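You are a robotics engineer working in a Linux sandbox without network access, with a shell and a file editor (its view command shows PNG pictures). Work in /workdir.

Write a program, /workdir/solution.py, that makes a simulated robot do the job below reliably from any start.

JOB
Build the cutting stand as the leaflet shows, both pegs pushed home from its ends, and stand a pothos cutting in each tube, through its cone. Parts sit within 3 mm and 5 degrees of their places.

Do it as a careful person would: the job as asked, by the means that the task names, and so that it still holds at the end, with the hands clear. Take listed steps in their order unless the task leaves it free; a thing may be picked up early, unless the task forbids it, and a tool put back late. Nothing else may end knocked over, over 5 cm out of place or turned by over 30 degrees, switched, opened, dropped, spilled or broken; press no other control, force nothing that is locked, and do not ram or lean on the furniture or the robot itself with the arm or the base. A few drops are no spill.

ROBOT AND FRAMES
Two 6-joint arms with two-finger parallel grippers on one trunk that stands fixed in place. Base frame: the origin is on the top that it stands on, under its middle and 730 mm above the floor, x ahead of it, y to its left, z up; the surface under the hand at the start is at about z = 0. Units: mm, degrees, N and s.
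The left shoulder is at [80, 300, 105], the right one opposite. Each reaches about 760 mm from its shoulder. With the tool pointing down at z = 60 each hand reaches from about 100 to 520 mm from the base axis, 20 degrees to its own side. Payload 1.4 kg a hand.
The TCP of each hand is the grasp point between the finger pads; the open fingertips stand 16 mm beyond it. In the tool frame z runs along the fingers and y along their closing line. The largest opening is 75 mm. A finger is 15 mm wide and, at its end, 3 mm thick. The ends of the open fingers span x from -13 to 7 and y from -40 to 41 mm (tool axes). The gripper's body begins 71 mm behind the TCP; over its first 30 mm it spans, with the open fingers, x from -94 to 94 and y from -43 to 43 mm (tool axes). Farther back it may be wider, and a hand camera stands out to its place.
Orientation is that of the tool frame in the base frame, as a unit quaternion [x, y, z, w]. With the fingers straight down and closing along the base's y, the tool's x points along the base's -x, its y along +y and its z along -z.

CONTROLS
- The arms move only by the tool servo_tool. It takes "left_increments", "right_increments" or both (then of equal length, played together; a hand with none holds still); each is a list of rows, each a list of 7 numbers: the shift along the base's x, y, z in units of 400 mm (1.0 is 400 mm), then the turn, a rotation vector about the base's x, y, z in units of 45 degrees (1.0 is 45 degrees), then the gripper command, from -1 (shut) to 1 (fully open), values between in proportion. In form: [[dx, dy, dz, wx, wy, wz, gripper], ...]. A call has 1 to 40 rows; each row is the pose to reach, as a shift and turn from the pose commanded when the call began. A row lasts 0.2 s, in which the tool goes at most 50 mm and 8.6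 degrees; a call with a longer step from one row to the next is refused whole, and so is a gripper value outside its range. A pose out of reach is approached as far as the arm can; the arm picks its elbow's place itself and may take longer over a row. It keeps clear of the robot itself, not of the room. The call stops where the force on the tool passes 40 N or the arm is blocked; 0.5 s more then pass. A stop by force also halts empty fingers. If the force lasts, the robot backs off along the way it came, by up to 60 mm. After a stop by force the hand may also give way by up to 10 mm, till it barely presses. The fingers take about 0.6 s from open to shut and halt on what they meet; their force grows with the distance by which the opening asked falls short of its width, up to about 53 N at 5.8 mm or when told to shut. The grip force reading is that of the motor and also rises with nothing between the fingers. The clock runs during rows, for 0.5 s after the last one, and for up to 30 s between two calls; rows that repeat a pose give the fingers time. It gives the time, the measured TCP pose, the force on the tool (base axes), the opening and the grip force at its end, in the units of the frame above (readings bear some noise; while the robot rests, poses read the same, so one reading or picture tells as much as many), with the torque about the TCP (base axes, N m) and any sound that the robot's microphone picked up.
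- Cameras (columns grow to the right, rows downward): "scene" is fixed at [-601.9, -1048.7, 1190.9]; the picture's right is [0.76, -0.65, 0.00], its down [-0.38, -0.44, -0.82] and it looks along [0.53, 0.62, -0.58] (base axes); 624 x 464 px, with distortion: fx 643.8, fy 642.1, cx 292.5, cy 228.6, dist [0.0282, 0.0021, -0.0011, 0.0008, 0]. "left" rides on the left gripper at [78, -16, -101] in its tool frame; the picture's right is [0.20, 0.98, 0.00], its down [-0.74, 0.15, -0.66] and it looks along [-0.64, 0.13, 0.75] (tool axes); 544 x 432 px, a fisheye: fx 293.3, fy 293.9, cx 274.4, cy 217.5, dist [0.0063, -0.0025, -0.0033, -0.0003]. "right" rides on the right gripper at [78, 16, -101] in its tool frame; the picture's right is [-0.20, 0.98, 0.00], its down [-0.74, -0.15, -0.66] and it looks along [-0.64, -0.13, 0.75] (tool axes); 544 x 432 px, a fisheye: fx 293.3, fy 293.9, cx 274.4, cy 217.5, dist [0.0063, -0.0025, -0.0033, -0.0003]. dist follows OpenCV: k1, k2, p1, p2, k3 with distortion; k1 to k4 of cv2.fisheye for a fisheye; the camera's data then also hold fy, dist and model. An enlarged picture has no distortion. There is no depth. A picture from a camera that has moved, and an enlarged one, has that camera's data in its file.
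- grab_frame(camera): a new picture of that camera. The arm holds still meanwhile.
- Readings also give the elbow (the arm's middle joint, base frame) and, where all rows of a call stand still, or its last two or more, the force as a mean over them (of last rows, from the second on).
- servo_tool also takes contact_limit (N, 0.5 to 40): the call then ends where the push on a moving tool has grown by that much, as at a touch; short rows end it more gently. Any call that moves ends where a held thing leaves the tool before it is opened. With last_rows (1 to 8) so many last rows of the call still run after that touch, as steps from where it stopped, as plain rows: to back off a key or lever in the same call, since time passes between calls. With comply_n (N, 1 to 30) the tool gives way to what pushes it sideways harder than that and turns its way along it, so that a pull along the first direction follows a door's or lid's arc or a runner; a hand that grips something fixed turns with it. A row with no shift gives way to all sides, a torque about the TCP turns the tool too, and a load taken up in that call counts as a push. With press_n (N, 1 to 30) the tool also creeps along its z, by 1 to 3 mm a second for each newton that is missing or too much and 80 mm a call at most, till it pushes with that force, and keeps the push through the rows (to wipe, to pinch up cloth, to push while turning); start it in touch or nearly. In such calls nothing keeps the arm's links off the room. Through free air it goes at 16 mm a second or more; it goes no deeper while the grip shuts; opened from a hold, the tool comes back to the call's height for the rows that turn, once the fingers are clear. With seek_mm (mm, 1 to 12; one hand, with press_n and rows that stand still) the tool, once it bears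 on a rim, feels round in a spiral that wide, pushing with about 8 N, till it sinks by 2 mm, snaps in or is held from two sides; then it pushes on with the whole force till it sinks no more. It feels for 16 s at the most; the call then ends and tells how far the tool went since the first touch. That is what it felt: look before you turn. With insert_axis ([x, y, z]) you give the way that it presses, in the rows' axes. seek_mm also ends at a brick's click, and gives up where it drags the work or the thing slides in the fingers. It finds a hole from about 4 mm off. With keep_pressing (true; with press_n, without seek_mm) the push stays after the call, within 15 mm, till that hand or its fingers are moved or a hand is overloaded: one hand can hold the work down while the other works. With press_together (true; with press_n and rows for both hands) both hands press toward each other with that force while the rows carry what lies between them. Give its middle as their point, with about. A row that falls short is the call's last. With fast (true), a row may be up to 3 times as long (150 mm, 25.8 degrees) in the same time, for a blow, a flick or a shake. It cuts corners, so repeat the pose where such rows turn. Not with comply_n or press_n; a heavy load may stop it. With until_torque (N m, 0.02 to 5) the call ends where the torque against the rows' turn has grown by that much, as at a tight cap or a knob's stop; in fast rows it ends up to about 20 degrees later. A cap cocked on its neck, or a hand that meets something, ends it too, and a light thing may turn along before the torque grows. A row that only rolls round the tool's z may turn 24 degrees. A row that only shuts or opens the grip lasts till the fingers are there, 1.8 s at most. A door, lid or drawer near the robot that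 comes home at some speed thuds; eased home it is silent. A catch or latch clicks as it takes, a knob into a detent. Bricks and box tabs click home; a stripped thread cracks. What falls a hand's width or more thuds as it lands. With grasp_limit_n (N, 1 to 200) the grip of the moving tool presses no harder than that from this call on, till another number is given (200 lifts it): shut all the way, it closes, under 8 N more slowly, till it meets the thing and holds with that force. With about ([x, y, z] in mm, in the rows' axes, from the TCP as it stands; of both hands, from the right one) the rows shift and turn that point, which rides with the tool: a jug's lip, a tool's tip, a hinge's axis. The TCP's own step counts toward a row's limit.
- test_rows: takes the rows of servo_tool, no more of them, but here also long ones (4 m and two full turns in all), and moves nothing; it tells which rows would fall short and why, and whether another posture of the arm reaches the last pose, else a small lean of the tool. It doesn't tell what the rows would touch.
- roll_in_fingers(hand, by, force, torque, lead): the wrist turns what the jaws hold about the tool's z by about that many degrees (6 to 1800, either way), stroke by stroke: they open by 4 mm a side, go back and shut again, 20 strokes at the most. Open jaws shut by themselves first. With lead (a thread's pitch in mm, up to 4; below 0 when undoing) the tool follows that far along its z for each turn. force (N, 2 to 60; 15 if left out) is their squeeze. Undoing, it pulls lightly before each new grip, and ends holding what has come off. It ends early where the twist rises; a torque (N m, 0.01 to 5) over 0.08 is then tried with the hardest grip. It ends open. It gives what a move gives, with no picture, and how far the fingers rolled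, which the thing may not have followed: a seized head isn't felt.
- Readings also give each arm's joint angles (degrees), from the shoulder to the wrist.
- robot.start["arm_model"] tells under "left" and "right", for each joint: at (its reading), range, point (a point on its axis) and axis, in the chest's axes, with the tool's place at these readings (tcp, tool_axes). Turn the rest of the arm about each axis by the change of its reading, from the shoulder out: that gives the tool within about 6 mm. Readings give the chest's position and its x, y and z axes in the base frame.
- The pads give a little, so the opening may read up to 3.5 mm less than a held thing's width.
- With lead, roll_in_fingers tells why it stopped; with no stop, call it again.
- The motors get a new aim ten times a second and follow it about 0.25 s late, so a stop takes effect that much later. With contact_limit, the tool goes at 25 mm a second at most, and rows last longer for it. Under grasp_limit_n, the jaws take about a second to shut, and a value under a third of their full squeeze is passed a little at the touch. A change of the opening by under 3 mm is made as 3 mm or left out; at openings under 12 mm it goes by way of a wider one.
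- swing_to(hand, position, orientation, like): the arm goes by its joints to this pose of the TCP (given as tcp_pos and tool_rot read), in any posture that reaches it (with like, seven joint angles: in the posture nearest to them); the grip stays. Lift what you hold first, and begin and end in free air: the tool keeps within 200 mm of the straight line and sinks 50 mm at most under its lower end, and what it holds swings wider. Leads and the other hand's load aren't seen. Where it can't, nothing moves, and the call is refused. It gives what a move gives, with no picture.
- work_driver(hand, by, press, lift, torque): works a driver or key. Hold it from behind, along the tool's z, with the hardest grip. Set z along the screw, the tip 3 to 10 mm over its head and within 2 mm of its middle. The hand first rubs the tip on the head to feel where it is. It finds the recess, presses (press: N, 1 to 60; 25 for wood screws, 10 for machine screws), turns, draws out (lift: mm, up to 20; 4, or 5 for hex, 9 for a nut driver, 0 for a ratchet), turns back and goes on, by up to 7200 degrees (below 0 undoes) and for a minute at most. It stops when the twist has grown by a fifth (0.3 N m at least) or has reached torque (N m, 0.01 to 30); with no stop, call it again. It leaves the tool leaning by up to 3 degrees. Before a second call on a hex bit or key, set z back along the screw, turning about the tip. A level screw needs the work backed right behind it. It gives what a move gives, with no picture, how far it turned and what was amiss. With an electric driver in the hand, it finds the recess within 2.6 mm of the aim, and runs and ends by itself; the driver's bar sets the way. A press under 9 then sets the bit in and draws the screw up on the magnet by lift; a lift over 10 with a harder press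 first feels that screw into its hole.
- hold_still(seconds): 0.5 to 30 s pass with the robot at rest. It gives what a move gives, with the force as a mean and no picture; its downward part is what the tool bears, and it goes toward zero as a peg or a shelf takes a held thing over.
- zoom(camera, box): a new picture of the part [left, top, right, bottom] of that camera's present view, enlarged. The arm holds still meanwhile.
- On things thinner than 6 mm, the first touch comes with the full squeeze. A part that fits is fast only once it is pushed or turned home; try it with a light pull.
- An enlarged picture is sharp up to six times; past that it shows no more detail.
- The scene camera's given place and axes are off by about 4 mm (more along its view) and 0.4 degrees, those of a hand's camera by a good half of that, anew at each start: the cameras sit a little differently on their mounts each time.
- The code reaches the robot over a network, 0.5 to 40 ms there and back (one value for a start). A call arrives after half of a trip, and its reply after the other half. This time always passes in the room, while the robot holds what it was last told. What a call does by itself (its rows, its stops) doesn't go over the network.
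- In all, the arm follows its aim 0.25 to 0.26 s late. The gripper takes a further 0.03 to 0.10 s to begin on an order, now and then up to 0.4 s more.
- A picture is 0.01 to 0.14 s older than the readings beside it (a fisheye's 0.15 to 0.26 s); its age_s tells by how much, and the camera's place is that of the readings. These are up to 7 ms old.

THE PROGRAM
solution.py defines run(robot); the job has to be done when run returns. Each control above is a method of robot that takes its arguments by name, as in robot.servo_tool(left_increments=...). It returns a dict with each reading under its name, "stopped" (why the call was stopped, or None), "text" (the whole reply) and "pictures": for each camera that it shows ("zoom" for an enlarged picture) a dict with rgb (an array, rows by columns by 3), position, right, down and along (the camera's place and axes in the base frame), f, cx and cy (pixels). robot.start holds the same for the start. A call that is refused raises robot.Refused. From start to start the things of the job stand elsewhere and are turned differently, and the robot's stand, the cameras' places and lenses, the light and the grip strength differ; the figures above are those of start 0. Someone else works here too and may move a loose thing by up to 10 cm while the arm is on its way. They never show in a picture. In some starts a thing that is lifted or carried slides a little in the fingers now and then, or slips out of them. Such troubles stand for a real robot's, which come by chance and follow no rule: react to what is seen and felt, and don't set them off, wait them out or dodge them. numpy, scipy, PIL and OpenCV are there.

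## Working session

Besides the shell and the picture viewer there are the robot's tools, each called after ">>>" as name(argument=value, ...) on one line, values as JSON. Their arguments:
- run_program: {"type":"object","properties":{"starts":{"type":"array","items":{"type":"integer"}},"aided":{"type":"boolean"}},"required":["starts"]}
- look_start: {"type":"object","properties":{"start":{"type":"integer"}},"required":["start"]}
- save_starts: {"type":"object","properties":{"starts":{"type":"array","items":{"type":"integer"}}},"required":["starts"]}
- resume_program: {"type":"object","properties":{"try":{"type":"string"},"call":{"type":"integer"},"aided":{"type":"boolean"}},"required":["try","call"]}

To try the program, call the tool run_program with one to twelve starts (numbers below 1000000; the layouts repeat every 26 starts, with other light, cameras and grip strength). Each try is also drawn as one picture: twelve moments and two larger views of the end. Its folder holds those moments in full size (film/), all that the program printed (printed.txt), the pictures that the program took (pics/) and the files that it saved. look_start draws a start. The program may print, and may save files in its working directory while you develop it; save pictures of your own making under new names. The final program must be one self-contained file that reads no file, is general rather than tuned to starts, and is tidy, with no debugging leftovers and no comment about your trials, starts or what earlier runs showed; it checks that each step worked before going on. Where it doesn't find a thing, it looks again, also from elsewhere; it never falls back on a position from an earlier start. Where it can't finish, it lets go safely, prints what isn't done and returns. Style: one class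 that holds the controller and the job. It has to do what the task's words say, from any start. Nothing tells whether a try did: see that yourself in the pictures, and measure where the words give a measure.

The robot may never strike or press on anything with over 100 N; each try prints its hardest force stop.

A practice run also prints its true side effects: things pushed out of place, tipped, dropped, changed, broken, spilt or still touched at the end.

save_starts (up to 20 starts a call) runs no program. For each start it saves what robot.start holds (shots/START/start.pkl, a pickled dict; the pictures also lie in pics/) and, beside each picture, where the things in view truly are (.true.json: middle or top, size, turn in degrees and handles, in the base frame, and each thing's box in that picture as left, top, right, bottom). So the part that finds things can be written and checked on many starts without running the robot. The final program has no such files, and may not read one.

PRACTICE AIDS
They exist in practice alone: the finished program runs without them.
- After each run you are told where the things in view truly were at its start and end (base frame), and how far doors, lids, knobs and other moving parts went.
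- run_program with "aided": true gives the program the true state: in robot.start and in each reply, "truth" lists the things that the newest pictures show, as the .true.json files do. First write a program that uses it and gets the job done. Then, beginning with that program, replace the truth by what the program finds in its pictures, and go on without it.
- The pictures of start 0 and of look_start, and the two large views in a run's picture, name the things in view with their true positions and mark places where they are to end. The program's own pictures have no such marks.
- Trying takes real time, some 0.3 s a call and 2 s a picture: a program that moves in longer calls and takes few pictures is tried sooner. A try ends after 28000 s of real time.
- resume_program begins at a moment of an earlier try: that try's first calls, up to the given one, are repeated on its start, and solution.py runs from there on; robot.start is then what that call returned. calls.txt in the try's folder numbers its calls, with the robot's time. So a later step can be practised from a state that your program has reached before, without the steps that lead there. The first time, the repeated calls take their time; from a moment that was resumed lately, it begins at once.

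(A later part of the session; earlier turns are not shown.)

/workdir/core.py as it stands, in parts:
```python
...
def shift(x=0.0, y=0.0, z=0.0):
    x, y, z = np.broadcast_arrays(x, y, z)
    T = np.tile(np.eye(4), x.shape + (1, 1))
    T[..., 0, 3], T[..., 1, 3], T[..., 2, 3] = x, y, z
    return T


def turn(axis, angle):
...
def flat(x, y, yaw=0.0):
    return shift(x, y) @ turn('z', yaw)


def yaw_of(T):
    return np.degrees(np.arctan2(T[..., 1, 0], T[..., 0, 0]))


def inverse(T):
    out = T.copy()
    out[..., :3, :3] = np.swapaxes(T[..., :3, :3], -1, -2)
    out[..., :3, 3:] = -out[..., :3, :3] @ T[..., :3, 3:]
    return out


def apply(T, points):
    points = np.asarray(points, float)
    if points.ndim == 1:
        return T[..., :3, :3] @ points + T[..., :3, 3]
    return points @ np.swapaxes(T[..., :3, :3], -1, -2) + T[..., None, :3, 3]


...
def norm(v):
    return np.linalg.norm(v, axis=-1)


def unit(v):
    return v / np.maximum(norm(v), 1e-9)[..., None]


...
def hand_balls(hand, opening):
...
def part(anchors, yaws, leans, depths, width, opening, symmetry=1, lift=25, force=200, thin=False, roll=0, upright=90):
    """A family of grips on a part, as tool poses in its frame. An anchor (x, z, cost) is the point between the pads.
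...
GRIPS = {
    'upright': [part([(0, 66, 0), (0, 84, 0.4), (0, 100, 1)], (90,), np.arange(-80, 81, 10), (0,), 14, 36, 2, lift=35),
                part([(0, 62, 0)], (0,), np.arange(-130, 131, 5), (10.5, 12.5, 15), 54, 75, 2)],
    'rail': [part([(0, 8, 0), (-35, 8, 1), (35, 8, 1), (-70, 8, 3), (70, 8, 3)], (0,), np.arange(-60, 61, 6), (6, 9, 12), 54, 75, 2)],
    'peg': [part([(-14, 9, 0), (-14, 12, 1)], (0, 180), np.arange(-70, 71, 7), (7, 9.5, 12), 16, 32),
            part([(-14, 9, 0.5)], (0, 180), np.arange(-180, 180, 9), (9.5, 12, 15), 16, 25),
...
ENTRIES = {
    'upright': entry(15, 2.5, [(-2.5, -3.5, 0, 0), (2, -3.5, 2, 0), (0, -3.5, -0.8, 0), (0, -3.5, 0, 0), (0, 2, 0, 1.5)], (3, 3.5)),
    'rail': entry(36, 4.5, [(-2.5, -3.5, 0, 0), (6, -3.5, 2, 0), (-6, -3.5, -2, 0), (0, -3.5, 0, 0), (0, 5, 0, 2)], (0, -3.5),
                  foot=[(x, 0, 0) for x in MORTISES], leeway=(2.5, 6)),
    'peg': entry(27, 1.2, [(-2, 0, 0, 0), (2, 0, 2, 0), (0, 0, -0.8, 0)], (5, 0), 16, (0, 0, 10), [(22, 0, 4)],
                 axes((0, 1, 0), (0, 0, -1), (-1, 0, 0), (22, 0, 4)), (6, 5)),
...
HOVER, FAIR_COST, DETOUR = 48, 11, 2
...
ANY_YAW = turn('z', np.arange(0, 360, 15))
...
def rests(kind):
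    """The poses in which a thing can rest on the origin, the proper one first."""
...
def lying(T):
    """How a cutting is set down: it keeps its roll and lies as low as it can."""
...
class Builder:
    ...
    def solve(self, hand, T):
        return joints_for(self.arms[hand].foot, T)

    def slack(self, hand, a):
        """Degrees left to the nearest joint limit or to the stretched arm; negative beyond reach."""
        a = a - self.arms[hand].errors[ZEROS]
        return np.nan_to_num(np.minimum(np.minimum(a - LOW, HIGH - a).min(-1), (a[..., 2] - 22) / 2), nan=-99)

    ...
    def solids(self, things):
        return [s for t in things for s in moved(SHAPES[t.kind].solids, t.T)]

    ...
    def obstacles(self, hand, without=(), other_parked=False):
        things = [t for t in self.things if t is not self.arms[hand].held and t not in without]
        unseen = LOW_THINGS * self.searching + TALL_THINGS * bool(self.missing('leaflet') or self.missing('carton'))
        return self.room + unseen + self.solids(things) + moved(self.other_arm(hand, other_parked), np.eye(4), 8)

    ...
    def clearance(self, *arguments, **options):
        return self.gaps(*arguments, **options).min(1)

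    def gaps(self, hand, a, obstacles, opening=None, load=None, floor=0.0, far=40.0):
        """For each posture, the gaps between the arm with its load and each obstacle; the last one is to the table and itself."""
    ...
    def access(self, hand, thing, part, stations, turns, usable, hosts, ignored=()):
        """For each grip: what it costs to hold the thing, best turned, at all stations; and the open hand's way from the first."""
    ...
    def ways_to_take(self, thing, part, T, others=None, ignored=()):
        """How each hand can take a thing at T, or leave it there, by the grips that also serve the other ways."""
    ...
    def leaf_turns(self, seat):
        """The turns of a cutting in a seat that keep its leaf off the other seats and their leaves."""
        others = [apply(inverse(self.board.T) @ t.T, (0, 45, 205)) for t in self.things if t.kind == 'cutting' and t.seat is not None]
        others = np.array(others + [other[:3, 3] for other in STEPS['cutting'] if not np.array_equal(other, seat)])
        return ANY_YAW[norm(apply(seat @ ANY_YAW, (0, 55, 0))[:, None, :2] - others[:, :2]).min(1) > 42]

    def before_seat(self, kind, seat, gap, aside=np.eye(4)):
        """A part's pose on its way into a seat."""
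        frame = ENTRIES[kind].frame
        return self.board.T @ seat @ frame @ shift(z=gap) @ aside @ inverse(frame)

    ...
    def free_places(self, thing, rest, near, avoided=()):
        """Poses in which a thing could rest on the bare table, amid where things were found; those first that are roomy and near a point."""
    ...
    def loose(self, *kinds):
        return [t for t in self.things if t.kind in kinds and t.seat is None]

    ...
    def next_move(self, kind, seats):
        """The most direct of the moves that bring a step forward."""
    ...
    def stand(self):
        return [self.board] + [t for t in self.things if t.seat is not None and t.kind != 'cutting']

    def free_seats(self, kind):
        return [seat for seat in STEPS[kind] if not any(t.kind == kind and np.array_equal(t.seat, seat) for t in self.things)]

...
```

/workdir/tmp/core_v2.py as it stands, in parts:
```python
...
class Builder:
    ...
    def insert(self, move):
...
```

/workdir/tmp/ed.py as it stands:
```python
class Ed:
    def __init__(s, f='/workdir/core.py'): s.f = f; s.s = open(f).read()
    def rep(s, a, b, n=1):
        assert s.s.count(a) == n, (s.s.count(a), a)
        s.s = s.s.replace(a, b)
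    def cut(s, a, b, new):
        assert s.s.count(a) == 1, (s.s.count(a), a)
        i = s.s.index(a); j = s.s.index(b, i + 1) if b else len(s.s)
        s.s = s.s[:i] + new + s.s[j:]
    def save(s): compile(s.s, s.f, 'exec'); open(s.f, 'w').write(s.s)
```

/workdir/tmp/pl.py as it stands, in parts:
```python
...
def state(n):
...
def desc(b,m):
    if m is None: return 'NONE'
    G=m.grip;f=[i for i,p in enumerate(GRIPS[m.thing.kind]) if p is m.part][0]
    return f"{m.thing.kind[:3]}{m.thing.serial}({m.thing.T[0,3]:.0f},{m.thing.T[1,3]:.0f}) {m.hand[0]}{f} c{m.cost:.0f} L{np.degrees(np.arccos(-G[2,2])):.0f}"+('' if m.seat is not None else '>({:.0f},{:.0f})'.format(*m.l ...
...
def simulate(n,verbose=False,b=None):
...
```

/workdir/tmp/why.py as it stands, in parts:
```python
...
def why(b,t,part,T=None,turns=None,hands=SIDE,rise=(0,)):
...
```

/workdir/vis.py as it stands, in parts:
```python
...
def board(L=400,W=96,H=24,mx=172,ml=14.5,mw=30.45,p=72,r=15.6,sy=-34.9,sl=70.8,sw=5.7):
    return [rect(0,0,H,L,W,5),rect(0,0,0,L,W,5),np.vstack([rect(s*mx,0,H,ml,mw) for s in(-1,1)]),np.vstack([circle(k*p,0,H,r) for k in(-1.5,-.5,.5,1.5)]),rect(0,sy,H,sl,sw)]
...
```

View /workdir/tmp/o.png

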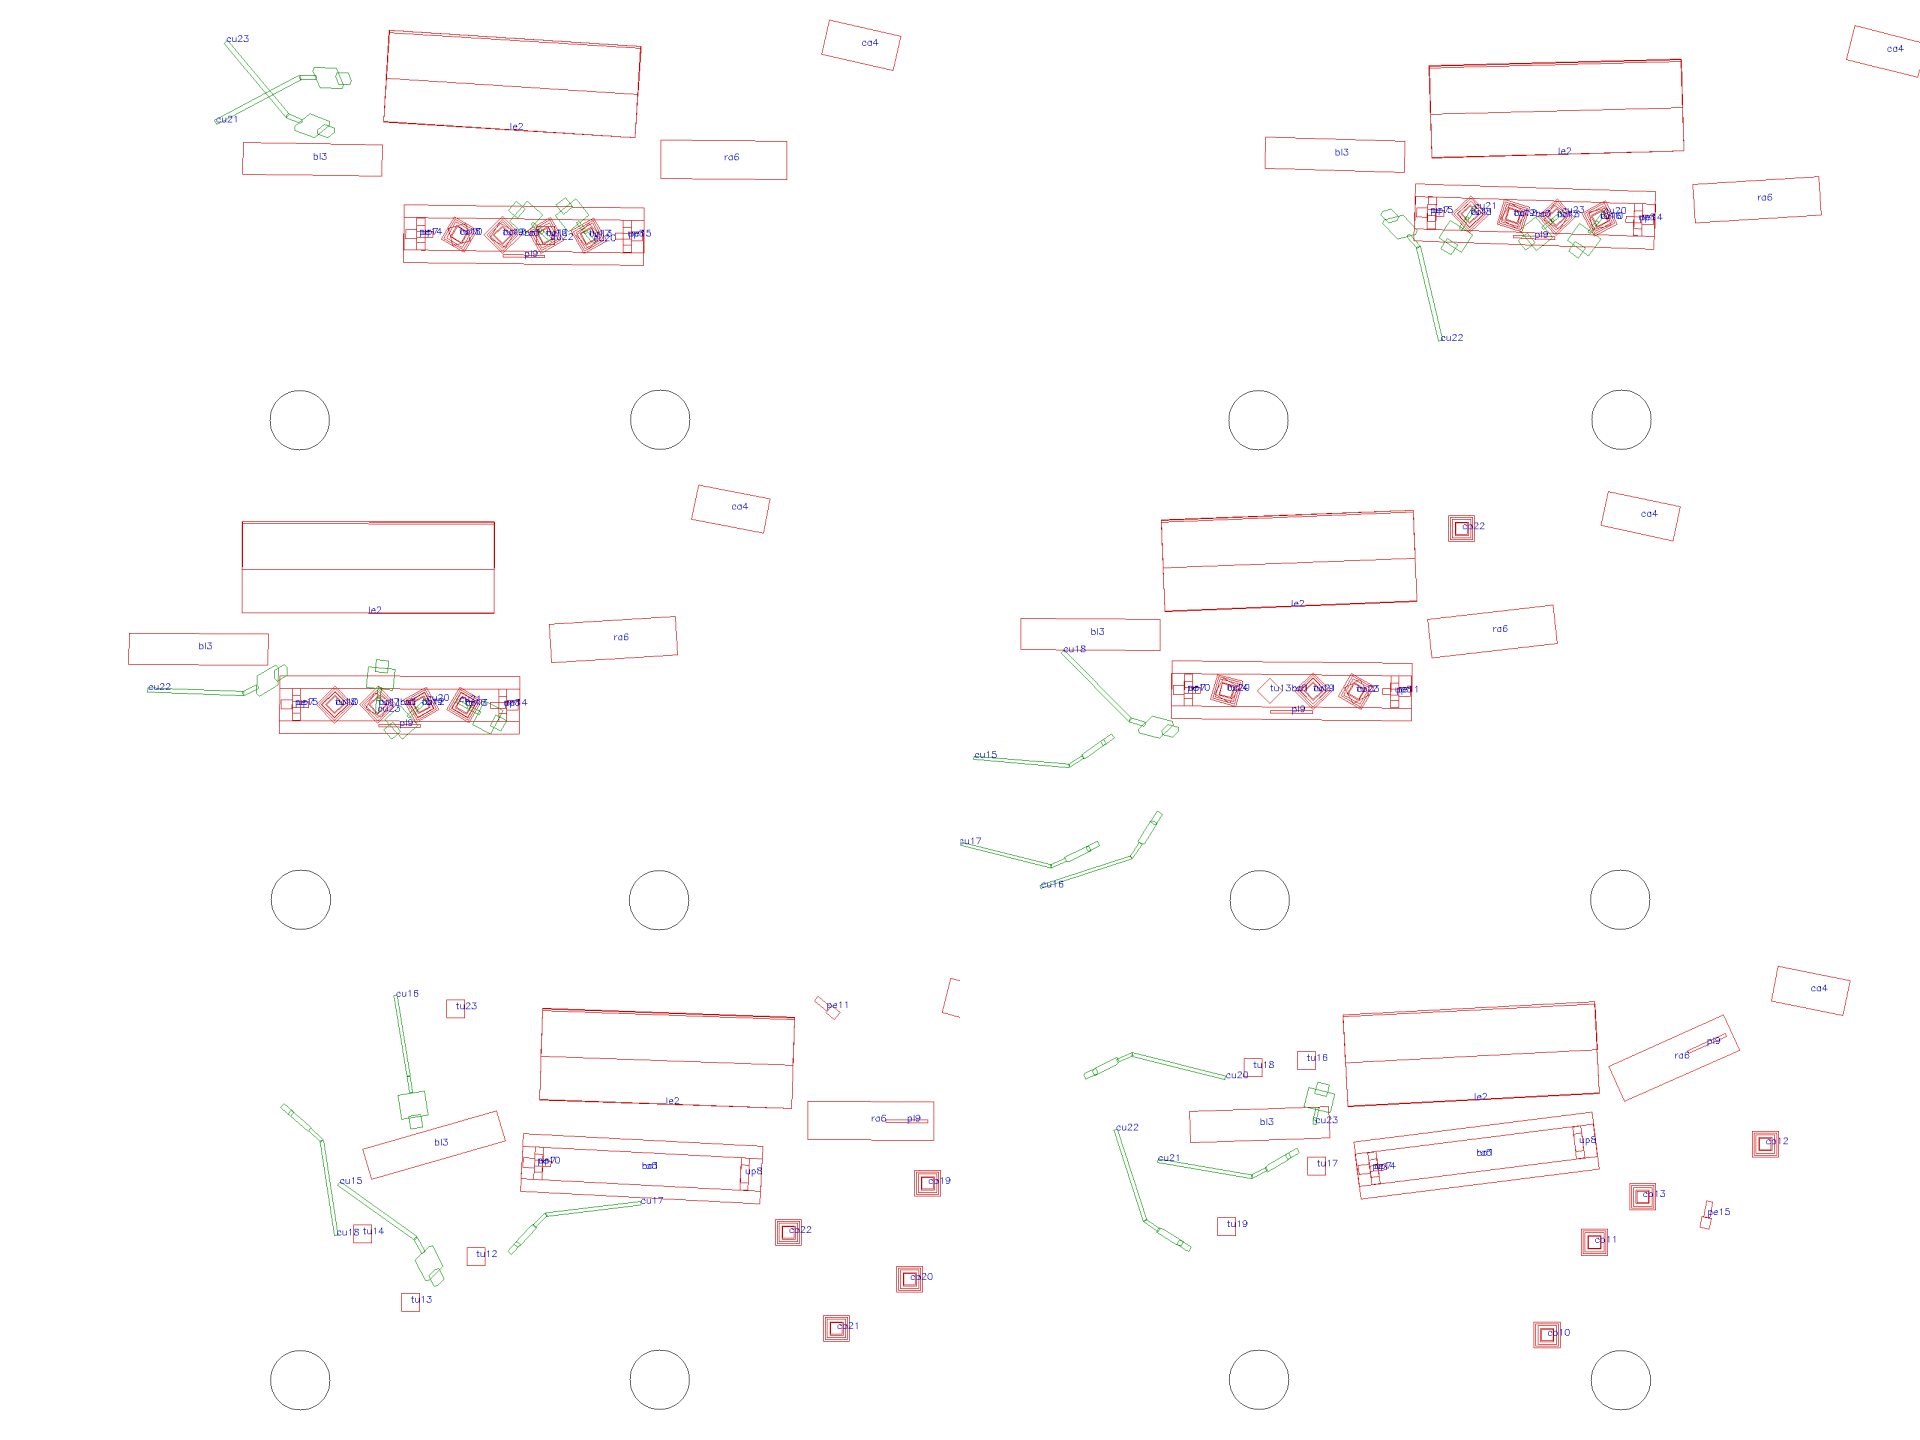

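```bash
cd /workdir/tmp; cat > t.py <<'E'
from why import *
for n,s in ((24,22),(20,22),(2,21)):
    b=state(f'{n}s');t=[t for t in b.things if t.serial==s][0]
    R=lying(t.T);print(n,'T',t.T[2].round(2),'lying',R[2].round(2))
    for k,p in enumerate(GRIPS['cutting']):
        tk=b.ways_to_take(t,p,t.T)
        for h in SIDE:
            i=np.flatnonzero(np.isfinite(tk[h].cost))
            if not len(i): continue
            tr=turn('z', (np.degrees(np.arctan2(R[2, 1], R[2, 0])) + 7.5) % 15 - 7.5)
            f=hand_balls(h,p.opening)[:,:3]
            print(' ',k,h,'low at take',apply(t.T@tk[h].turn[i]@p.grips[i],f)[...,2].min(1).max().round(1),'at rest',apply(R@tr@p.grips[i],f)[...,2].min(1).max().round(1))
        P=b.free_places(t,R,(300,300));print('  places',len(P),[int(sum(np.isfinite(w.cost).sum() for w in b.ways_to_take(t,p,T,tk).values())) for T in P[:12]])
b=state('17s');t=b.loose('peg')[0];seat=b.free_seats('peg')[0]
for gap in (16,39):
    print(gap);why(b,t,GRIPS['peg'][0],b.before_seat('peg',seat,gap),hands=['right'],rise=(0,10))
E
python3 t.py 2>&1 | sed 's/np.float64//g' | cut -c1-260
```

```text
24 T [-0.8  0.7 -0.   5.1] lying [-0.7 -0.6  0.2  5. ]
  0 left low at take 0.8 at rest -7.7
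  places 40 [0, 0, 0, 0, 0, 0, 0, 0, 0, 0, 0, 0]
  1 left low at take 2.3 at rest -5.6
  places 40 [0, 0, 0, 0, 0, 0, 0, 0, 0, 0, 0, 0]
20 T [-0.7  0.7 -0.   7.1] lying [-0.7 -0.7  0.2  5.6]
  0 left low at take 1.2 at rest -12.6
  0 right low at take 1.2 at rest -12.2
  places 40 [0, 0, 0, 0, 0, 0, 0, 0, 0, 0, 0, 0]
  1 left low at take 4.4 at rest -0.5
  1 right low at take 4.3 at rest -4.3
  places 40 [0, 0, 0, 0, 0, 0, 0, 0, 0, 0, 0, 0]
2 T [ 0.7  0.7 -0.1 16.3] lying [ 0.7 -0.7  0.2  5.1]
  0 left low at take 0.3 at rest -26.7
  places 40 [0, 0, 0, 0, 0, 0, 0, 0, 0, 0, 0, 0]
  1 left low at take 12.7 at rest -24.7
  places 40 [0, 0, 0, 0, 0, 0, 0, 0, 0, 0, 0, 0]
16
   right 0 98 reach; ok 43 [('rail5', (9.0), 'lean', 14, 'at', [-17.0, 0.0, 24.0]), ('rail5', (8.9), 'lean', 7, 'at', [-15.0, 0.0, 24.0]), ('rail5', (8.8), 'lean', 14, 'at', [-17.0, 0.0, 24.0])]
   right 10 53 reach; ok 47 [('rail5', (15.5), 'lean', 0, 'at', [-14.0, -0.0, 22.0]), ('rail5', (15.0), 'lean', 0, 'at', [-14.0, -0.0, 21.0]), ('rail5', (14.7), 'lean', 7, 'at', [-13.0, -0.0, 21.0])]
39
   right 0 104 reach; ok 80 [('self', (20.0), 'lean', 14, 'at', [-17.0, 0.0, 21.0]), ('self', (20.0), 'lean', 28, 'at', [-11.0, -0.0, 15.0]), ('self', (20.0), 'lean', 21, 'at', [-10.0, -0.0, 20.0])]
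   right 10 68 reach; ok 58 [('self', (20.0), 'lean', 21, 'at', [-11.0, -0.0, 18.0]), ('self', (20.0), 'lean', 21, 'at', [-11.0, -0.0, 16.0]), ('self', (20.0), 'lean', 14, 'at', [-11.0, -0.0, 21.0])]
```

```bash
cd /workdir; python3 - <<'E'
import sys
sys.path.insert(0,'/workdir/tmp')
from ed import Ed
e=Ed()
e.rep("poses = turn('y', np.arange(45, 135)) @ turn('z', -roll) @","poses = turn('y', np.arange(45, 135)) @ turn('z', roll) @")
e.rep("""        for upward, length, extra in ((0, HOVER, 0), (0.5, HOVER, 0.1), (1, HOVER, 0.2), (0, 28, 2), (0.5, 28, 2), (1, 28, 2)):
            way = length * unit(upward * np.eye(3)[2] - (1 - upward) * poses[:, :3, 2])
""","""        for back, up, along, length, extra in RETREATS:
            way = length * unit(up * np.eye(3)[2] + poses[:, :3, :3] @ (along, 0, -back))
""")
e.rep("""HOVER, FAIR_COST, DETOUR = 48, 11, 2
""","""HOVER, FAIR_COST, DETOUR = 48, 11, 2
# Ways of the open hand from a grip: their shares back along the fingers, upward and along the pads, their length and cost.
RETREATS = [(1, 0, 0, HOVER, 0), (1, 1, 0, HOVER, 0.1), (0, 1, 0, HOVER, 0.2), (1, 0, 0, 28, 2), (1, 1, 0, 28, 2), (0, 1, 0, 28, 2),
            (1, 0, -2, 40, 3), (1, 0, 2, 40, 3)]
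""")
e.save()
E
cd tmp; cat > t.py <<'E'
from why import *
for n in (17,24,20,2):
    print(n,simulate(n,True,state(f'{n}s'))[0][:6],flush=True)
b=state('6s');t=b.loose('cone')[0]
for leans,depths,zs in (((44,46,48,50,52,54,56),(6,10,14,17),(25,27)),):
    p=part([(0,z,1) for z in zs],np.arange(0,15,5),leans,depths,44,54,24,force=25)
    why(b,t,p,hands=['right'],rise=(0,12,25))
    w=b.ways_to_take(t,p,t.T)['right'];i=np.flatnonzero(np.isfinite(w.cost));print(len(i),[(round(np.degrees(np.arccos(-p.grips[k][2,2]))),p.grips[k][:3,3].round().tolist(),w.cost[k].round(1)) for k in i])
E
python3 t.py 2>&1 | sed 's/np.float64//g' | cut -c1-460
```

```text
17 ['STUCK peg [(15, [335.0, -445.0, 0.0])]']
24 ['cut22(410,554) l0 c8 L105>(152,517)', 'cut22(148,514) l0 c6 L90', 'ok 0s worst 0s']
20 ['cut22(193,-1) l0 c8 L105>(312,219)', 'cut22(315,221) l0 c5 L90>(209,156)', 'cut22(211,159) l0 c5 L90>(172,120)', 'cut22(173,118) l0 c5 L90>(103,142)', 'STUCK cutting [(22, [105.0, 143.0, 3.0])]']
2 ['cut21(556,440) l1 c8 L90>(408,458)', 'cut23(690,423) l1 c10 L75', 'cut21(405,458) l0 c8 L90>(226,216)', 'cut21(223,220) l0 c5 L90', 'ok 25s worst 19s']
   right 0 203 reach; ok 38 [('floor', (14.0), 'lean', 54, 'at', [-11.0, -2.0, 35.0]), ('floor', (13.7), 'lean', 54, 'at', [-14.0, -2.0, 35.0]), ('floor', (9.6), 'lean', 54, 'at', [-8.0, -1.0, 31.0])]
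   right 12 180 reach; ok 92 [('rack6', (18.0), 'lean', 56, 'at', [-11.0, -2.0, 35.0]), ('rack6', (17.3), 'lean', 56, 'at', [-11.0, -2.0, 33.0]), ('rack6', (17.3), 'lean', 48, 'at', [-13.0, 0.0, 38.0])]
   right 25 156 reach; ok 153 [('self', (20.0), 'lean', 50, 'at', [-13.0, 0.0, 36.0]), ('self', (20.0), 'lean', 50, 'at', [-11.0, 0.0, 34.0]), ('self', (20.0), 'lean', 52, 'at', [-13.0, 0.0, 35.0])]
61 [(50, [-13.0, 0.0, 36.0], (16.7)), (52, [-8.0, 0.0, 31.0], (6.7)), (52, [-11.0, 0.0, 34.0], (5.2)), (52, [-13.0, 0.0, 35.0], (5.5)), (54, [-5.0, 0.0, 29.0], (4.2)), (54, [-8.0, 0.0, 31.0], (5.1)), (54, [-11.0, 0.0, 33.0], (7.3)), (54, [-14.0, 0.0, 35.0], (10.3)), (56, [-5.0, 0.0, 28.0], (4.5)), (56, [-8.0, 0.0, 31.0], (5.2)), (56, [-12.0, 0.0, 33.0], (8.6)), (56, [-14.0, 0.0, 35.0], (18.6)), (50, [-11.0, -1.0, 34.0], (17.7)), (50, [-13.0, -1.0, 36.0], (
```

```bash
cd /workdir; python3 - <<'E'
import sys
sys.path.insert(0,'/workdir/tmp')
from ed import Ed
e=Ed()
e.cut("    def leaf_turns(self, seat):","    def before_seat(",'''    def leaf_turns(self, seat):
        """The turns of a cutting in a seat that keep its leaf off the free seats and the other leaves."""
        others = [apply(inverse(self.board.T) @ t.T, (0, 35, 205)) for t in self.things if t.kind == 'cutting' and t.seat is not None]
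        others = np.array(others + [other[:3, 3] for other in self.free_seats('cutting') if not np.array_equal(other, seat)])
        return ANY_YAW[norm(apply(seat @ ANY_YAW, (0, 50, 0))[:, None, :2] - others[:, :2]).min(1) > 42]

''')
e.rep("part([(0, 25, 1)], (0,), np.arange(-180, 180, 10), (3, 10, 14), 44","part([(0, 25, 1)], (0,), np.r_[-180:180:10, 46, 53, 56], (3, 10, 14), 44")
e.save()
E
cd tmp; cat > t.py <<'E'
from why import *
b=state('17s');t=b.loose('peg')[0];seat=b.free_seats('peg')[0];p=GRIPS['peg'][0];way=ENTRIES['peg']
st=b.before_seat('peg', seat, np.linspace(way.last, way.depth + 12, int(way.depth / 45) + 2))
st=np.vstack([st, [b.board.T @ way.lookout @ inverse(b.board.T) @ st[-1]]])
for k in ([0],[1],[2],[0,1],[0,2]):
    w=b.access('right',t,p,st[k],p.symmetry,np.ones(len(p.grips),bool),b.stand());print(k,np.isfinite(w.cost).sum(),w.cost.min())
for T in st:
    a=b.solve('right',T@p.grips);s=b.slack('right',a);L=np.degrees(np.arctan2(p.grips[:,0,2],-p.grips[:,2,2])).round()
    i=s>1.5;print(sorted(set(zip(L[i].tolist(),p.grips[i,1,1].round().tolist()))));print(a[np.argsort(-s)[:3]].round(),np.sort(s)[-3:])
    print(b.gaps('right',a[i],b.obstacles('right',[t]+b.stand(),True),p.opening).min(1).round()[::4])
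E
python3 t.py 2>&1 | sed 's/np.float64//g' | cut -c1-460
```

```text
[0] 0 inf
[1] 24 6.188629111988175
[2] 0 inf
[0, 1] 0 inf
[0, 2] 0 inf
[(-35.0, -1.0), (-35.0, 1.0), (-28.0, -1.0), (-28.0, 1.0), (-21.0, -1.0), (-21.0, 1.0), (-14.0, -1.0), (-14.0, 1.0), (-7.0, -1.0), (-7.0, 1.0), (-0.0, -1.0), (0.0, 1.0), (7.0, -1.0), (7.0, 1.0), (14.0, -1.0), (14.0, 1.0), (21.0, -1.0), (21.0, 1.0)]
[[ 14.  32.  68.  81.   7. -83.]
 [ 17.  34.  69.  81.  13. -80.]
 [ 11.  32.  68.  82.  -0. -86.]] [6.1 6.2 6.3]
[40. 40. 40. 40. 40. 40. 40. 40. 40. 40. 40. 40. 40. 40. 40. 40. 40. 40. 40. 40. 40. 40. 40. 40. 40.]
[(-49.0, 1.0), (-42.0, -1.0), (-42.0, 1.0), (-35.0, -1.0), (-35.0, 1.0), (-28.0, -1.0), (-28.0, 1.0), (-21.0, -1.0), (-21.0, 1.0), (-14.0, -1.0), (-14.0, 1.0), (-7.0, -1.0), (-7.0, 1.0), (-0.0, -1.0), (0.0, 1.0), (7.0, -1.0), (7.0, 1.0), (14.0, -1.0), (14.0, 1.0)]
[[ 17.  34.  71.  80.  20. -80.]
 [ 14.  32.  70.  80.  14. -83.]
 [ 19.  35.  72.  80.  27. -77.]] [7.3 7.6 7.6]
[36. 40. 40. 40. 40. 40. 40. 40. 40. 40. 40. 40. 40. 40. 40. 40. 40. 40. 40. 40. 40. 40. 40. 40. 40. 40.]
[(-42.0, 1.0), (-35.0, -1.0), (-35.0, 1.0), (-28.0, -1.0), (-28.0, 1.0), (-21.0, -1.0), (-21.0, 1.0), (-14.0, -1.0), (-14.0, 1.0), (-7.0, -1.0), (-7.0, 1.0), (-0.0, -1.0), (0.0, 1.0), (7.0, 1.0)]
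[[ 17.  34.  69.  82.  20. -80.]
 [ 14.  33.  68.  82.  14. -83.]
 [ 19.  35.  69.  83.  27. -77.]] [5.  5.2 5.3]
[40. 40. 40. 40. 40. 40. 40. 40. 40. 40. 40. 40. 40. 40. 40. 40. 40.]
```

```bash
cd /workdir/tmp; cat > t.py <<'E'
from why import *
b=state('17s');t=b.loose('peg')[0];seat=b.free_seats('peg')[0];p=GRIPS['peg'][0];way=ENTRIES['peg']
T=b.before_seat('peg', seat, way.last)
P=T@p.grips;a=b.solve('right',P);s=b.slack('right',a);i=np.argsort(-s)[:3]
for k in i:
    print('grip',p.grips[k][:3,3],a[k],'host',b.clearance('right',a[[k]],b.solids(b.stand()),p.opening,floor=-1.5,far=6))
    for back,up,along,length,extra in RETREATS:
        w=length*unit(up*np.eye(3)[2]+P[k,:3,:3]@(along,0,-back));A=b.solve('right',shift(*np.outer(w,(.3,.6,1)))@P[k])
        print('  ',w,b.slack('right',A),b.clearance('right',np.nan_to_num(A),b.solids(b.stand()),p.opening,floor=-1.5,far=6))
E
python3 t.py 2>&1 | sed 's/np.float64//g' | cut -c1-460
```

```text
grip [-13.1   0.   15.9] [ 14.4  32.4  68.4  81.3   6.6 -82.7] host [-0.9]
   [-0.7  5.8 47.6] [ 2.8 -1.  -6.5] [5.5 6.  6. ]
   [-0.4  2.9 47.9] [ 2.8 -1.  -6.4] [6. 6. 6.]
   [ 0.  0. 48.] [ 2.8 -0.9 -6.3] [6. 6. 6.]
   [-0.4  3.4 27.8] [ 4.3  2.1 -0.8] [4.5 6.  6. ]
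   [-0.2  1.7 27.9] [ 4.3  2.2 -0.7] [5. 6. 6.]
   [ 0.  0. 28.] [ 4.3  2.2 -0.7] [5.3 6.  6. ]
   [-4.7 37.4 13.4] [4.9 3.4 1.3] [1.3 1.3 1.3]
   [  4.2 -33.1  22.1] [5.1 3.8 2. ] [6. 6. 6.]
grip [-12.3   0.   15.8] [ 17.1  33.6  68.6  81.5  13.4 -79.8] host [-1.1]
   [-1.4 11.5 46.6] [ 2.6 -1.2 -6.7] [2.6 6.  6. ]
   [-0.7  5.8 47.6] [ 2.6 -1.1 -6.5] [4.1 6.  6. ]
   [ 0.  0. 48.] [ 2.7 -0.9 -6.2] [5.7 6.  6. ]
   [-0.8  6.7 27.2] [ 4.1  2.  -1. ] [1.8 4.  6. ]
   [-0.4  3.4 27.8] [ 4.1  2.  -0.9] [1.9 5.3 6. ]
   [ 0.  0. 28.] [ 4.2  2.1 -0.7] [2. 6. 6.]
   [-4.9 38.7  8.7] [4.8 3.3 1.2] [0.9 1.3 1.3]
   [  3.8 -30.1  26. ] [4.9 3.6 1.7] [5. 6. 6.]
grip [-14.   0.  16.] [ 11.5  31.7  68.   81.6  -0.2 -85.7] host [-0.]
   [ 0. -0. 48.] [ 2.5 -1.3 -6.8] [6. 6. 6.]
   [ 0. -0. 48.] [ 2.5 -1.3 -6.8] [6. 6. 6.]
   [ 0.  0. 48.] [ 2.5 -1.3 -6.8] [6. 6. 6.]
   [ 0. -0. 28.] [ 4.   1.9 -1. ] [5.8 6.  6. ]
   [ 0. -0. 28.] [ 4.   1.9 -1. ] [5.8 6.  6. ]
   [ 0.  0. 28.] [ 4.   1.9 -1. ] [5.8 6.  6. ]
   [-4.5 35.5 17.9] [4.6 3.1 0.9] [1.3 1.3 1.3]
   [  4.5 -35.5  17.9] [4.9 3.6 1.8] [6. 6. 6.]
```

```bash
cd /workdir; sed -i 's/(1, 0, -2, 40, 3), (1, 0, 2, 40, 3)\]/(1, 0, -5, 40, 3), (1, 0, 5, 40, 3)]/' core.py; cd tmp; (python3 pl.py 0 1 2 3 4 5 6 7 8 9 10 11 12 > a.txt 2>&1 & python3 pl.py 17 13 14 15 16 18 19 20 22 23 24 25 > b.txt 2>&1; wait); cat a.txt b.txt | cut -c1-700
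```

```text
0 cut18(288,154) l0 c6 L75>(174,61) | ok 16s worst 2s
1 ok 11s worst 1s
2 cut21(556,440) l1 c8 L90>(432,486) | cut21(434,485) l0 c8 L90>(396,444) | ok 37s worst 19s
3 peg10(434,-623) r2 c10 L27>(310,-371) | cut15(393,-30) l0 c16 L75>(278,-241) | cut15(277,-241) r0 c14 L90 | ok 79s worst 30s
4 cut21(486,63) l0 c6 L60>(234,-208) | ok 30s worst 11s
5 cut19(427,72) l0 c3 L60>(157,-236) | ok 11s worst 2s
6 cut18(474,629) l0 c5 L75>(160,723) | peg11(397,-271) r0 c8 L0>(242,-326) | peg10(490,256) l0 c9 L0>(266,412) | con22(679,-36) r1 c11 L53>(253,14) | cut15(297,777) l0 c7 L75>(249,184) | cut18(156,725) l0 c8 L90>(202,161) | ok 40s worst 15s
7 cut23(387,236) l0 c4 L90>(269,554) | cut21(439,510) l0 c9 L120>(166,416) | ok 22s worst 5s
8 cut22(385,149) l0 c3 L75>(155,-252) | ok 16s worst 3s
9 peg15(498,472) l0 c10 L28>(285,-81) | cut22(371,185) l0 c4 L60>(379,379) | ok 18s worst 3s
10 STUCK tube [(19, [732.0, 782.0, -0.0])]
11 ok 12s worst 2s
12 ok 14s worst 1s
17 ok 13s worst 2s
13 cut21(329,520) l0 c6 L105>(380,457) | tub17(338,353) l0 c2 L30>(407,518) | tub16(374,273) l0 c2 L30>(279,473) | tub16(283,471) l0 c3 L30>(483,514) | cut21(382,456) l0 c6 L90>(155,-113) | tub18(231,363) l0 c3 L20>(252,528) | peg14(149,281) l0 c12 L35>(317,410) | ok 69s worst 13s
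14 cut19(473,227) l0 c5 L105>(429,341) | ok 13s worst 2s
15 upr7(597,-335) r0 c14 L30>(171,-10) | rai5(314,-49) r0 c13 L0>(166,-125) | ok 43s worst 16s
16 peg10(188,-58) r0 c8 L7>(258,-309) | STUCK peg [(11, [681.0, -578.0, -0.0])]
18 cut21(273,85) r0 c5 L90>(209,118) | peg15(287,167) l3 c10 L14>(258,-50) | cut22(553,53) l0 c12 L60>(156,-178) | ok 45s worst 14s
19 con13(404,-354) r0 c2 L10>(230,-394) | tub16(188,11) r0 c2 L30>(150,147) | ok 20s worst 4s
20 cut22(193,-1) r0 c7 L105>(234,-67) | peg14(314,-192) r0 c8 L35>(280,-366) | cut20(679,342) l0 c5 L75>(85,125) | ok 16s worst 2s
22 cut23(658,182) l0 c11 L105>(327,155) | ok 22s worst 8s
23 cut23(468,432) l0 c3 L75>(428,443) | ok 18s worst 4s
24 cut22(410,554) l0 c9 L90>(206,404) | tub19(343,422) l0 c2 L30>(276,621) | cut21(535,607) l0 c11 L105>(114,475) | ok 23s worst 6s
25 cut22(378,545) l0 c8 L90>(230,154) | ok 17s worst 5s
```

```bash
cd /workdir/tmp; cat > fall.py <<'E'
from pl import *
def upto(n,kind,rng):
    b=state(n)
    for k,seats in STEPS.items():
        L=b.loose(k);m=len(seats) if k!=kind else rng.integers(len(seats))
        for t,s in list(zip(L,seats))[:m]: t.T=b.board.T@s;t.seat=s;t.host=b.board
        if k==kind: return b
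def trial(n,kind,ri,rng):
    b=upto(n,kind,rng);t=b.loose(kind)[0]
    for o in b.loose(kind)[1:]: o.kind_='x'
    rest=rests(kind)[ri]
    for _ in range(200):
        T=flat(*rng.uniform((150,-450,0),(520,450,360)))@rest;t.T=T;t.host=None
        if b.gap(t,b.solids([o for o in b.things if o is not t]))>3: break
    t.moves=0;others=b.loose(kind)[1:];lo=b.loose
    b.loose=lambda *k:[x for x in lo(*k) if len(k)>1 or x not in others]
    out=[f'({T[0,3]:.0f},{T[1,3]:.0f},{yaw_of(T@inverse(rest)):.0f})']
    for it in range(7):
        m=b.next_move(kind,b.free_seats(kind)[:1])
        if not m: return False,out+['STUCK']
        out.append(desc(b,m).split(' ',1)[1]+('' if m.thing is t else '*'))
        if m.seat is not None: return True,out
        m.thing.T=m.leave.stations[0]@m.turn;m.thing.moves+=1;m.thing.host=None
    return False,out
if __name__=='__main__':
  for kind in sys.argv[2:]:
    for ri in range(1,len(rests(kind))):
        rng=np.random.default_rng(ri)
        for k in range(int(sys.argv[1])):
            t0=time.time();n=[0,1,5,9,12,14,23,25][k%8];ok,out=trial(n,kind,ri,rng);print(kind,ri,n,'OK ' if ok else 'BAD',' | '.join(out),f'{time.time()-t0:.0f}s',flush=True)
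E
(timeout 550 python3 fall.py 6 tube cone plate > a.txt 2>&1 & timeout 550 python3 fall.py 4 upright peg > b.txt 2>&1; wait); cat a.txt b.txt | cut -c1-200
```

```text
tube 1 0 OK  (241,-22,-62) | l0 c7 L90>(201,-16)* | r0 c6 L60 1s
tube 1 1 OK  (249,36,10) | r1 c6 L110>(231,19) | l0 c6 L40 3s
tube 1 5 OK  (227,-81,48) | l0 c4 L75>(199,228)* | l1 c11 L60>(218,-158) | r0 c4 L30 20s
tube 1 9 OK  (303,-320,94) | r0 c7 L60 0s
tube 1 12 OK  (201,-7,-7) | r1 c5 L100>(205,-83) | l0 c3 L30>(276,279)* | r0 c8 L80 9s
tube 1 14 OK  (141,169,-53) | l0 c5 L105>(203,256)* | r0 c6 L40 1s
cone 1 0 OK  (258,-55,-62) | l0 c7 L90>(167,-129)* | r0 c5 L40 2s
cone 1 1 OK  (286,42,10) | r0 c5 L80 0s
cone 1 5 OK  (252,-54,48) | l0 c4 L75>(317,299)* | l0 c6 L60 2s
cone 1 9 OK  (300,-283,94) | r0 c7 L50 0s
cone 1 12 OK  (238,-11,-7) | r0 c4 L60 1s
cone 1 14 BAD (521,206,-165) | l0 c6 L105>(205,341)* | STUCK 2s
cone 2 0 OK  (248,275,33) | l0 c6 L90>(216,-46)* | l1 c6 L90 2s
cone 2 1 OK  (179,-190,-123) | r1 c6 L90>(332,-249) | r0 c4 L50 5s
cone 2 5 OK  (213,-47,-119) | l0 c4 L75>(181,108)* | r0 c5 L40 3s
cone 2 9 OK  (292,123,-12) | l1 c10 L100 0s
cone 2 12 OK  (303,-294,125) | r0 c4 L60 0s
cone 2 14 OK  (337,367,-81) | l0 c6 L105>(205,341)* | l0 c8 L80 1s
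cone 3 0 BAD (238,271,-150) | l0 c6 L90>(216,-46)* | l1 c11 L160>(239,533) | l1 c10 L160>(252,549) | l1 c10 L160>(285,579) | l1 c10 L160>(267,543) | STUCK 25s
cone 3 1 BAD (185,-60,172) | r1 c10 L160>(252,-26) | r1 c10 L160>(253,-68) | r1 c10 L160>(244,-81) | r1 c10 L160>(257,-66) | STUCK 28s
cone 3 5 BAD (422,-348,141) | l0 c4 L75>(199,228)* | r1 c11 L160>(347,-405) | r1 c10 L160>(322,-416) | r1 c10 L160>(317,-408) | r1 c10 L160>(341,-409) | STUCK 25s
cone 3 9 BAD (423,411,102) | l1 c11 L160>(359,447) | l1 c10 L160>(343,471) | l1 c10 L160>(391,406) | l1 c10 L160>(366,429) | STUCK 24s
cone 3 12 BAD (510,-181,113) | r1 c16 L150>(227,-66) | r1 c10 L160>(195,-51) | r1 c10 L160>(202,-22) | r1 c10 L160>(210,-34) | STUCK 36s
cone 3 14 BAD (288,-368,-122) | l0 c6 L105>(205,341)* | r1 c11 L160>(335,-376) | r1 c10 L160>(344,-371) | r1 c10 L160>(334,-385) | r1 c10 L160>(334,-389) | STUCK 21s
plate 1 0 OK  (156,244,-166) | l0 c7 L90>(201,-16)* | l0 c3 L60>(233,-245)* | l1 c8 L60 4s
plate 1 1 BAD (287,265,109) | STUCK 0s
plate 1 5 OK  (327,-316,145) | l0 c4 L75>(208,7)* | r0 c2 L10>(195,-164)* | r0 c3 L20>(465,-543)* | r1 c11 L60 9s
plate 1 9 OK  (209,-214,-90) | r1 c6 L90>(277,-412) | r1 c8 L60 2s
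plate 1 12 OK  (252,-29,-7) | r1 c6 L85>(209,-47) | l1 c6 L90>(184,-143) | r1 c8 L60 4s
plate 1 14 OK  (249,-321,-11) | l0 c6 L105>(205,341)* | r0 c2 L20>(356,-413)* | r1 c8 L60 3s
plate 2 0 BAD (262,-175,-67) | l0 c7 L90>(201,-16)* | r1 c6 L85>(257,-214) | r1 c6 L90>(252,-227) | r1 c6 L90>(271,-251) | r1 c6 L90>(290,-428) | STUCK 10s
plate 2 1 BAD (200,88,-98) | l1 c6 L90>(250,150) | l1 c6 L90>(246,169) | l1 c6 L90>(235,168) | l1 c6 L90>(260,210) | STUCK 10s
plate 2 5 BAD (303,138,152) | l0 c4 L75>(208,7)* | l1 c10 L95>(315,304) | l1 c7 L90>(323,315) | l1 c6 L80>(328,307) | l1 c6 L85>(259,342) | STUCK 10s
plate 2 9 BAD (399,414,-114) | l1 c9 L65>(260,296) | l1 c6 L90>(244,276) | l1 c6 L90>(237,285) | l1 c6 L90>(245,274) | STUCK 9s
plate 2 12 BAD (282,-291,125) | STUCK 0s
plate 2 14 BAD (355,355,-81) | l0 c6 L105>(205,341)* | l1 c20 L110>(236,533) | l1 c6 L90>(348,546) | l1 c6 L90>(299,571) | l1 c6 L90>(344,547) | STUCK 11s
upright 1 0 OK  (183,167,-80) | l0 c6 L105>(134,-197)* | l1 c12 L105>(214,502) | l0 c4 L75>(388,438)* | l0 c6 L90>(524,434)* | l1 c13 L70>(300,532) | l0 c3 L20 18s
upright 1 1 OK  (163,187,-101) | l1 c6 L65 0s
upright 1 5 OK  (394,-378,-118) | l0 c3 L60>(157,-236)* | r0 c3 L40>(570,-560)* | r1 c5 L65 7s
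upright 1 9 OK  (176,276,23) | l0 c2 L30>(408,480)* | l0 c4 L60>(228,-129)* | l1 c6 L65 7s
upright 2 0 OK  (218,-234,-123) | l0 c7 L90>(226,-38)* | r0 c4 L60 2s
upright 2 1 OK  (335,-366,156) | r0 c4 L30>(235,-285)* | r0 c7 L60>(181,26) | l0 c3 L20 9s
upright 2 5 BAD (226,-226,-42) | l0 c4 L75>(111,176)* | STUCK 3s
upright 2 9 OK  (446,280,-128) | l0 c10 L50>(150,29) | r0 c3 L30 1s
peg 1 0 BAD (273,-65,-62) | l0 c7 L90>(201,-16)* | r2 c6 L63>(297,-228) | r2 c5 L90>(344,-237) | r2 c5 L90>(351,-249) | r2 c5 L90>(319,-431) | STUCK 12s
peg 1 1 BAD (300,53,10) | l2 c5 L90>(251,110) | l2 c5 L90>(230,136) | l2 c5 L90>(248,193) | l2 c5 L90>(207,212) | STUCK 13s
peg 1 5 BAD (256,-36,48) | l0 c4 L75>(144,152)* | r2 c5 L90>(178,-88) | r2 c5 L90>(190,-106) | r2 c5 L90>(197,-120) | r2 c5 L90>(196,-147) | STUCK 15s
peg 1 9 BAD (291,-267,94) | r2 c8 L117>(282,-385) | r2 c5 L90>(315,-491) | r2 c5 L90>(309,-409) | r2 c5 L90>(347,-428) | STUCK 11s
peg 2 0 BAD (265,276,33) | l0 c7 L90>(201,-16)* | l2 c18 L81>(290,601) | l2 c5 L81>(234,584) | l2 c5 L90>(263,560) | l2 c5 L90>(253,577) | STUCK 11s
peg 2 1 BAD (163,-198,-123) | r2 c5 L90>(231,-326) | r2 c5 L90>(288,-345) | r2 c5 L90>(299,-351) | r2 c5 L90>(242,-321) | STUCK 14s
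peg 2 5 BAD (198,-57,-119) | l0 c4 L75>(144,152)* | r2 c5 L90>(209,-143) | r2 c5 L90>(198,-168) | r2 c5 L90>(184,-97) | r2 c5 L90>(202,-96) | STUCK 17s
peg 2 9 BAD (305,112,-12) | l2 c5 L90>(237,267) | l2 c5 L90>(215,264) | l2 c5 L90>(248,309) | l2 c5 L90>(245,327) | STUCK 15s
peg 3 0 OK  (230,267,-150) | l0 c7 L90>(201,-16)* | l1 c12 L126>(204,551) | l0 c6 L105>(552,346)* | l3 c10 L49>(283,545) | l0 c5 L42 13s
peg 3 1 OK  (176,-59,172) | r0 c5 L70>(272,-147) | r0 c5 L70>(312,-189) | l3 c10 L35>(255,382) | l0 c6 L7 13s
peg 3 5 OK  (415,-342,141) | l0 c4 L75>(208,7)* | r1 c7 L99>(330,-386) | r3 c11 L42>(262,-135) | r0 c6 L49 10s
peg 3 9 OK  (334,-67,-149) | l1 c10 L108>(150,2) | l1 c4 L90>(165,29) | l0 c3 L75>(258,-248)* | l3 c11 L35>(184,61) | l0 c7 L21 16s
peg 4 0 BAD (339,429,29) | l0 c7 L90>(201,-16)* | l2 c11 L144>(296,595) | l1 c9 L153>(307,631) | l1 c9 L153>(322,605) | l1 c9 L153>(261,576) | STUCK 22s
peg 4 1 BAD (375,-111,-71) | r1 c10 L135>(315,-188) | r1 c9 L144>(262,-150) | l1 c10 L144>(293,-186) | l1 c9 L135>(246,-276) | STUCK 19s
peg 4 5 BAD (327,-63,-76) | l0 c4 L75>(208,7)* | l1 c11 L135>(203,-182) | l1 c8 L135>(199,-213) | r1 c10 L153>(357,-405) | r1 c9 L153>(315,-420) | STUCK 20s
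peg 4 9 BAD (494,-290,-141) | r1 c9 L144>(358,-381) | r1 c9 L135>(348,-445) | r1 c9 L135>(283,-460) | r1 c9 L135>(347,-443) | STUCK 16s
```

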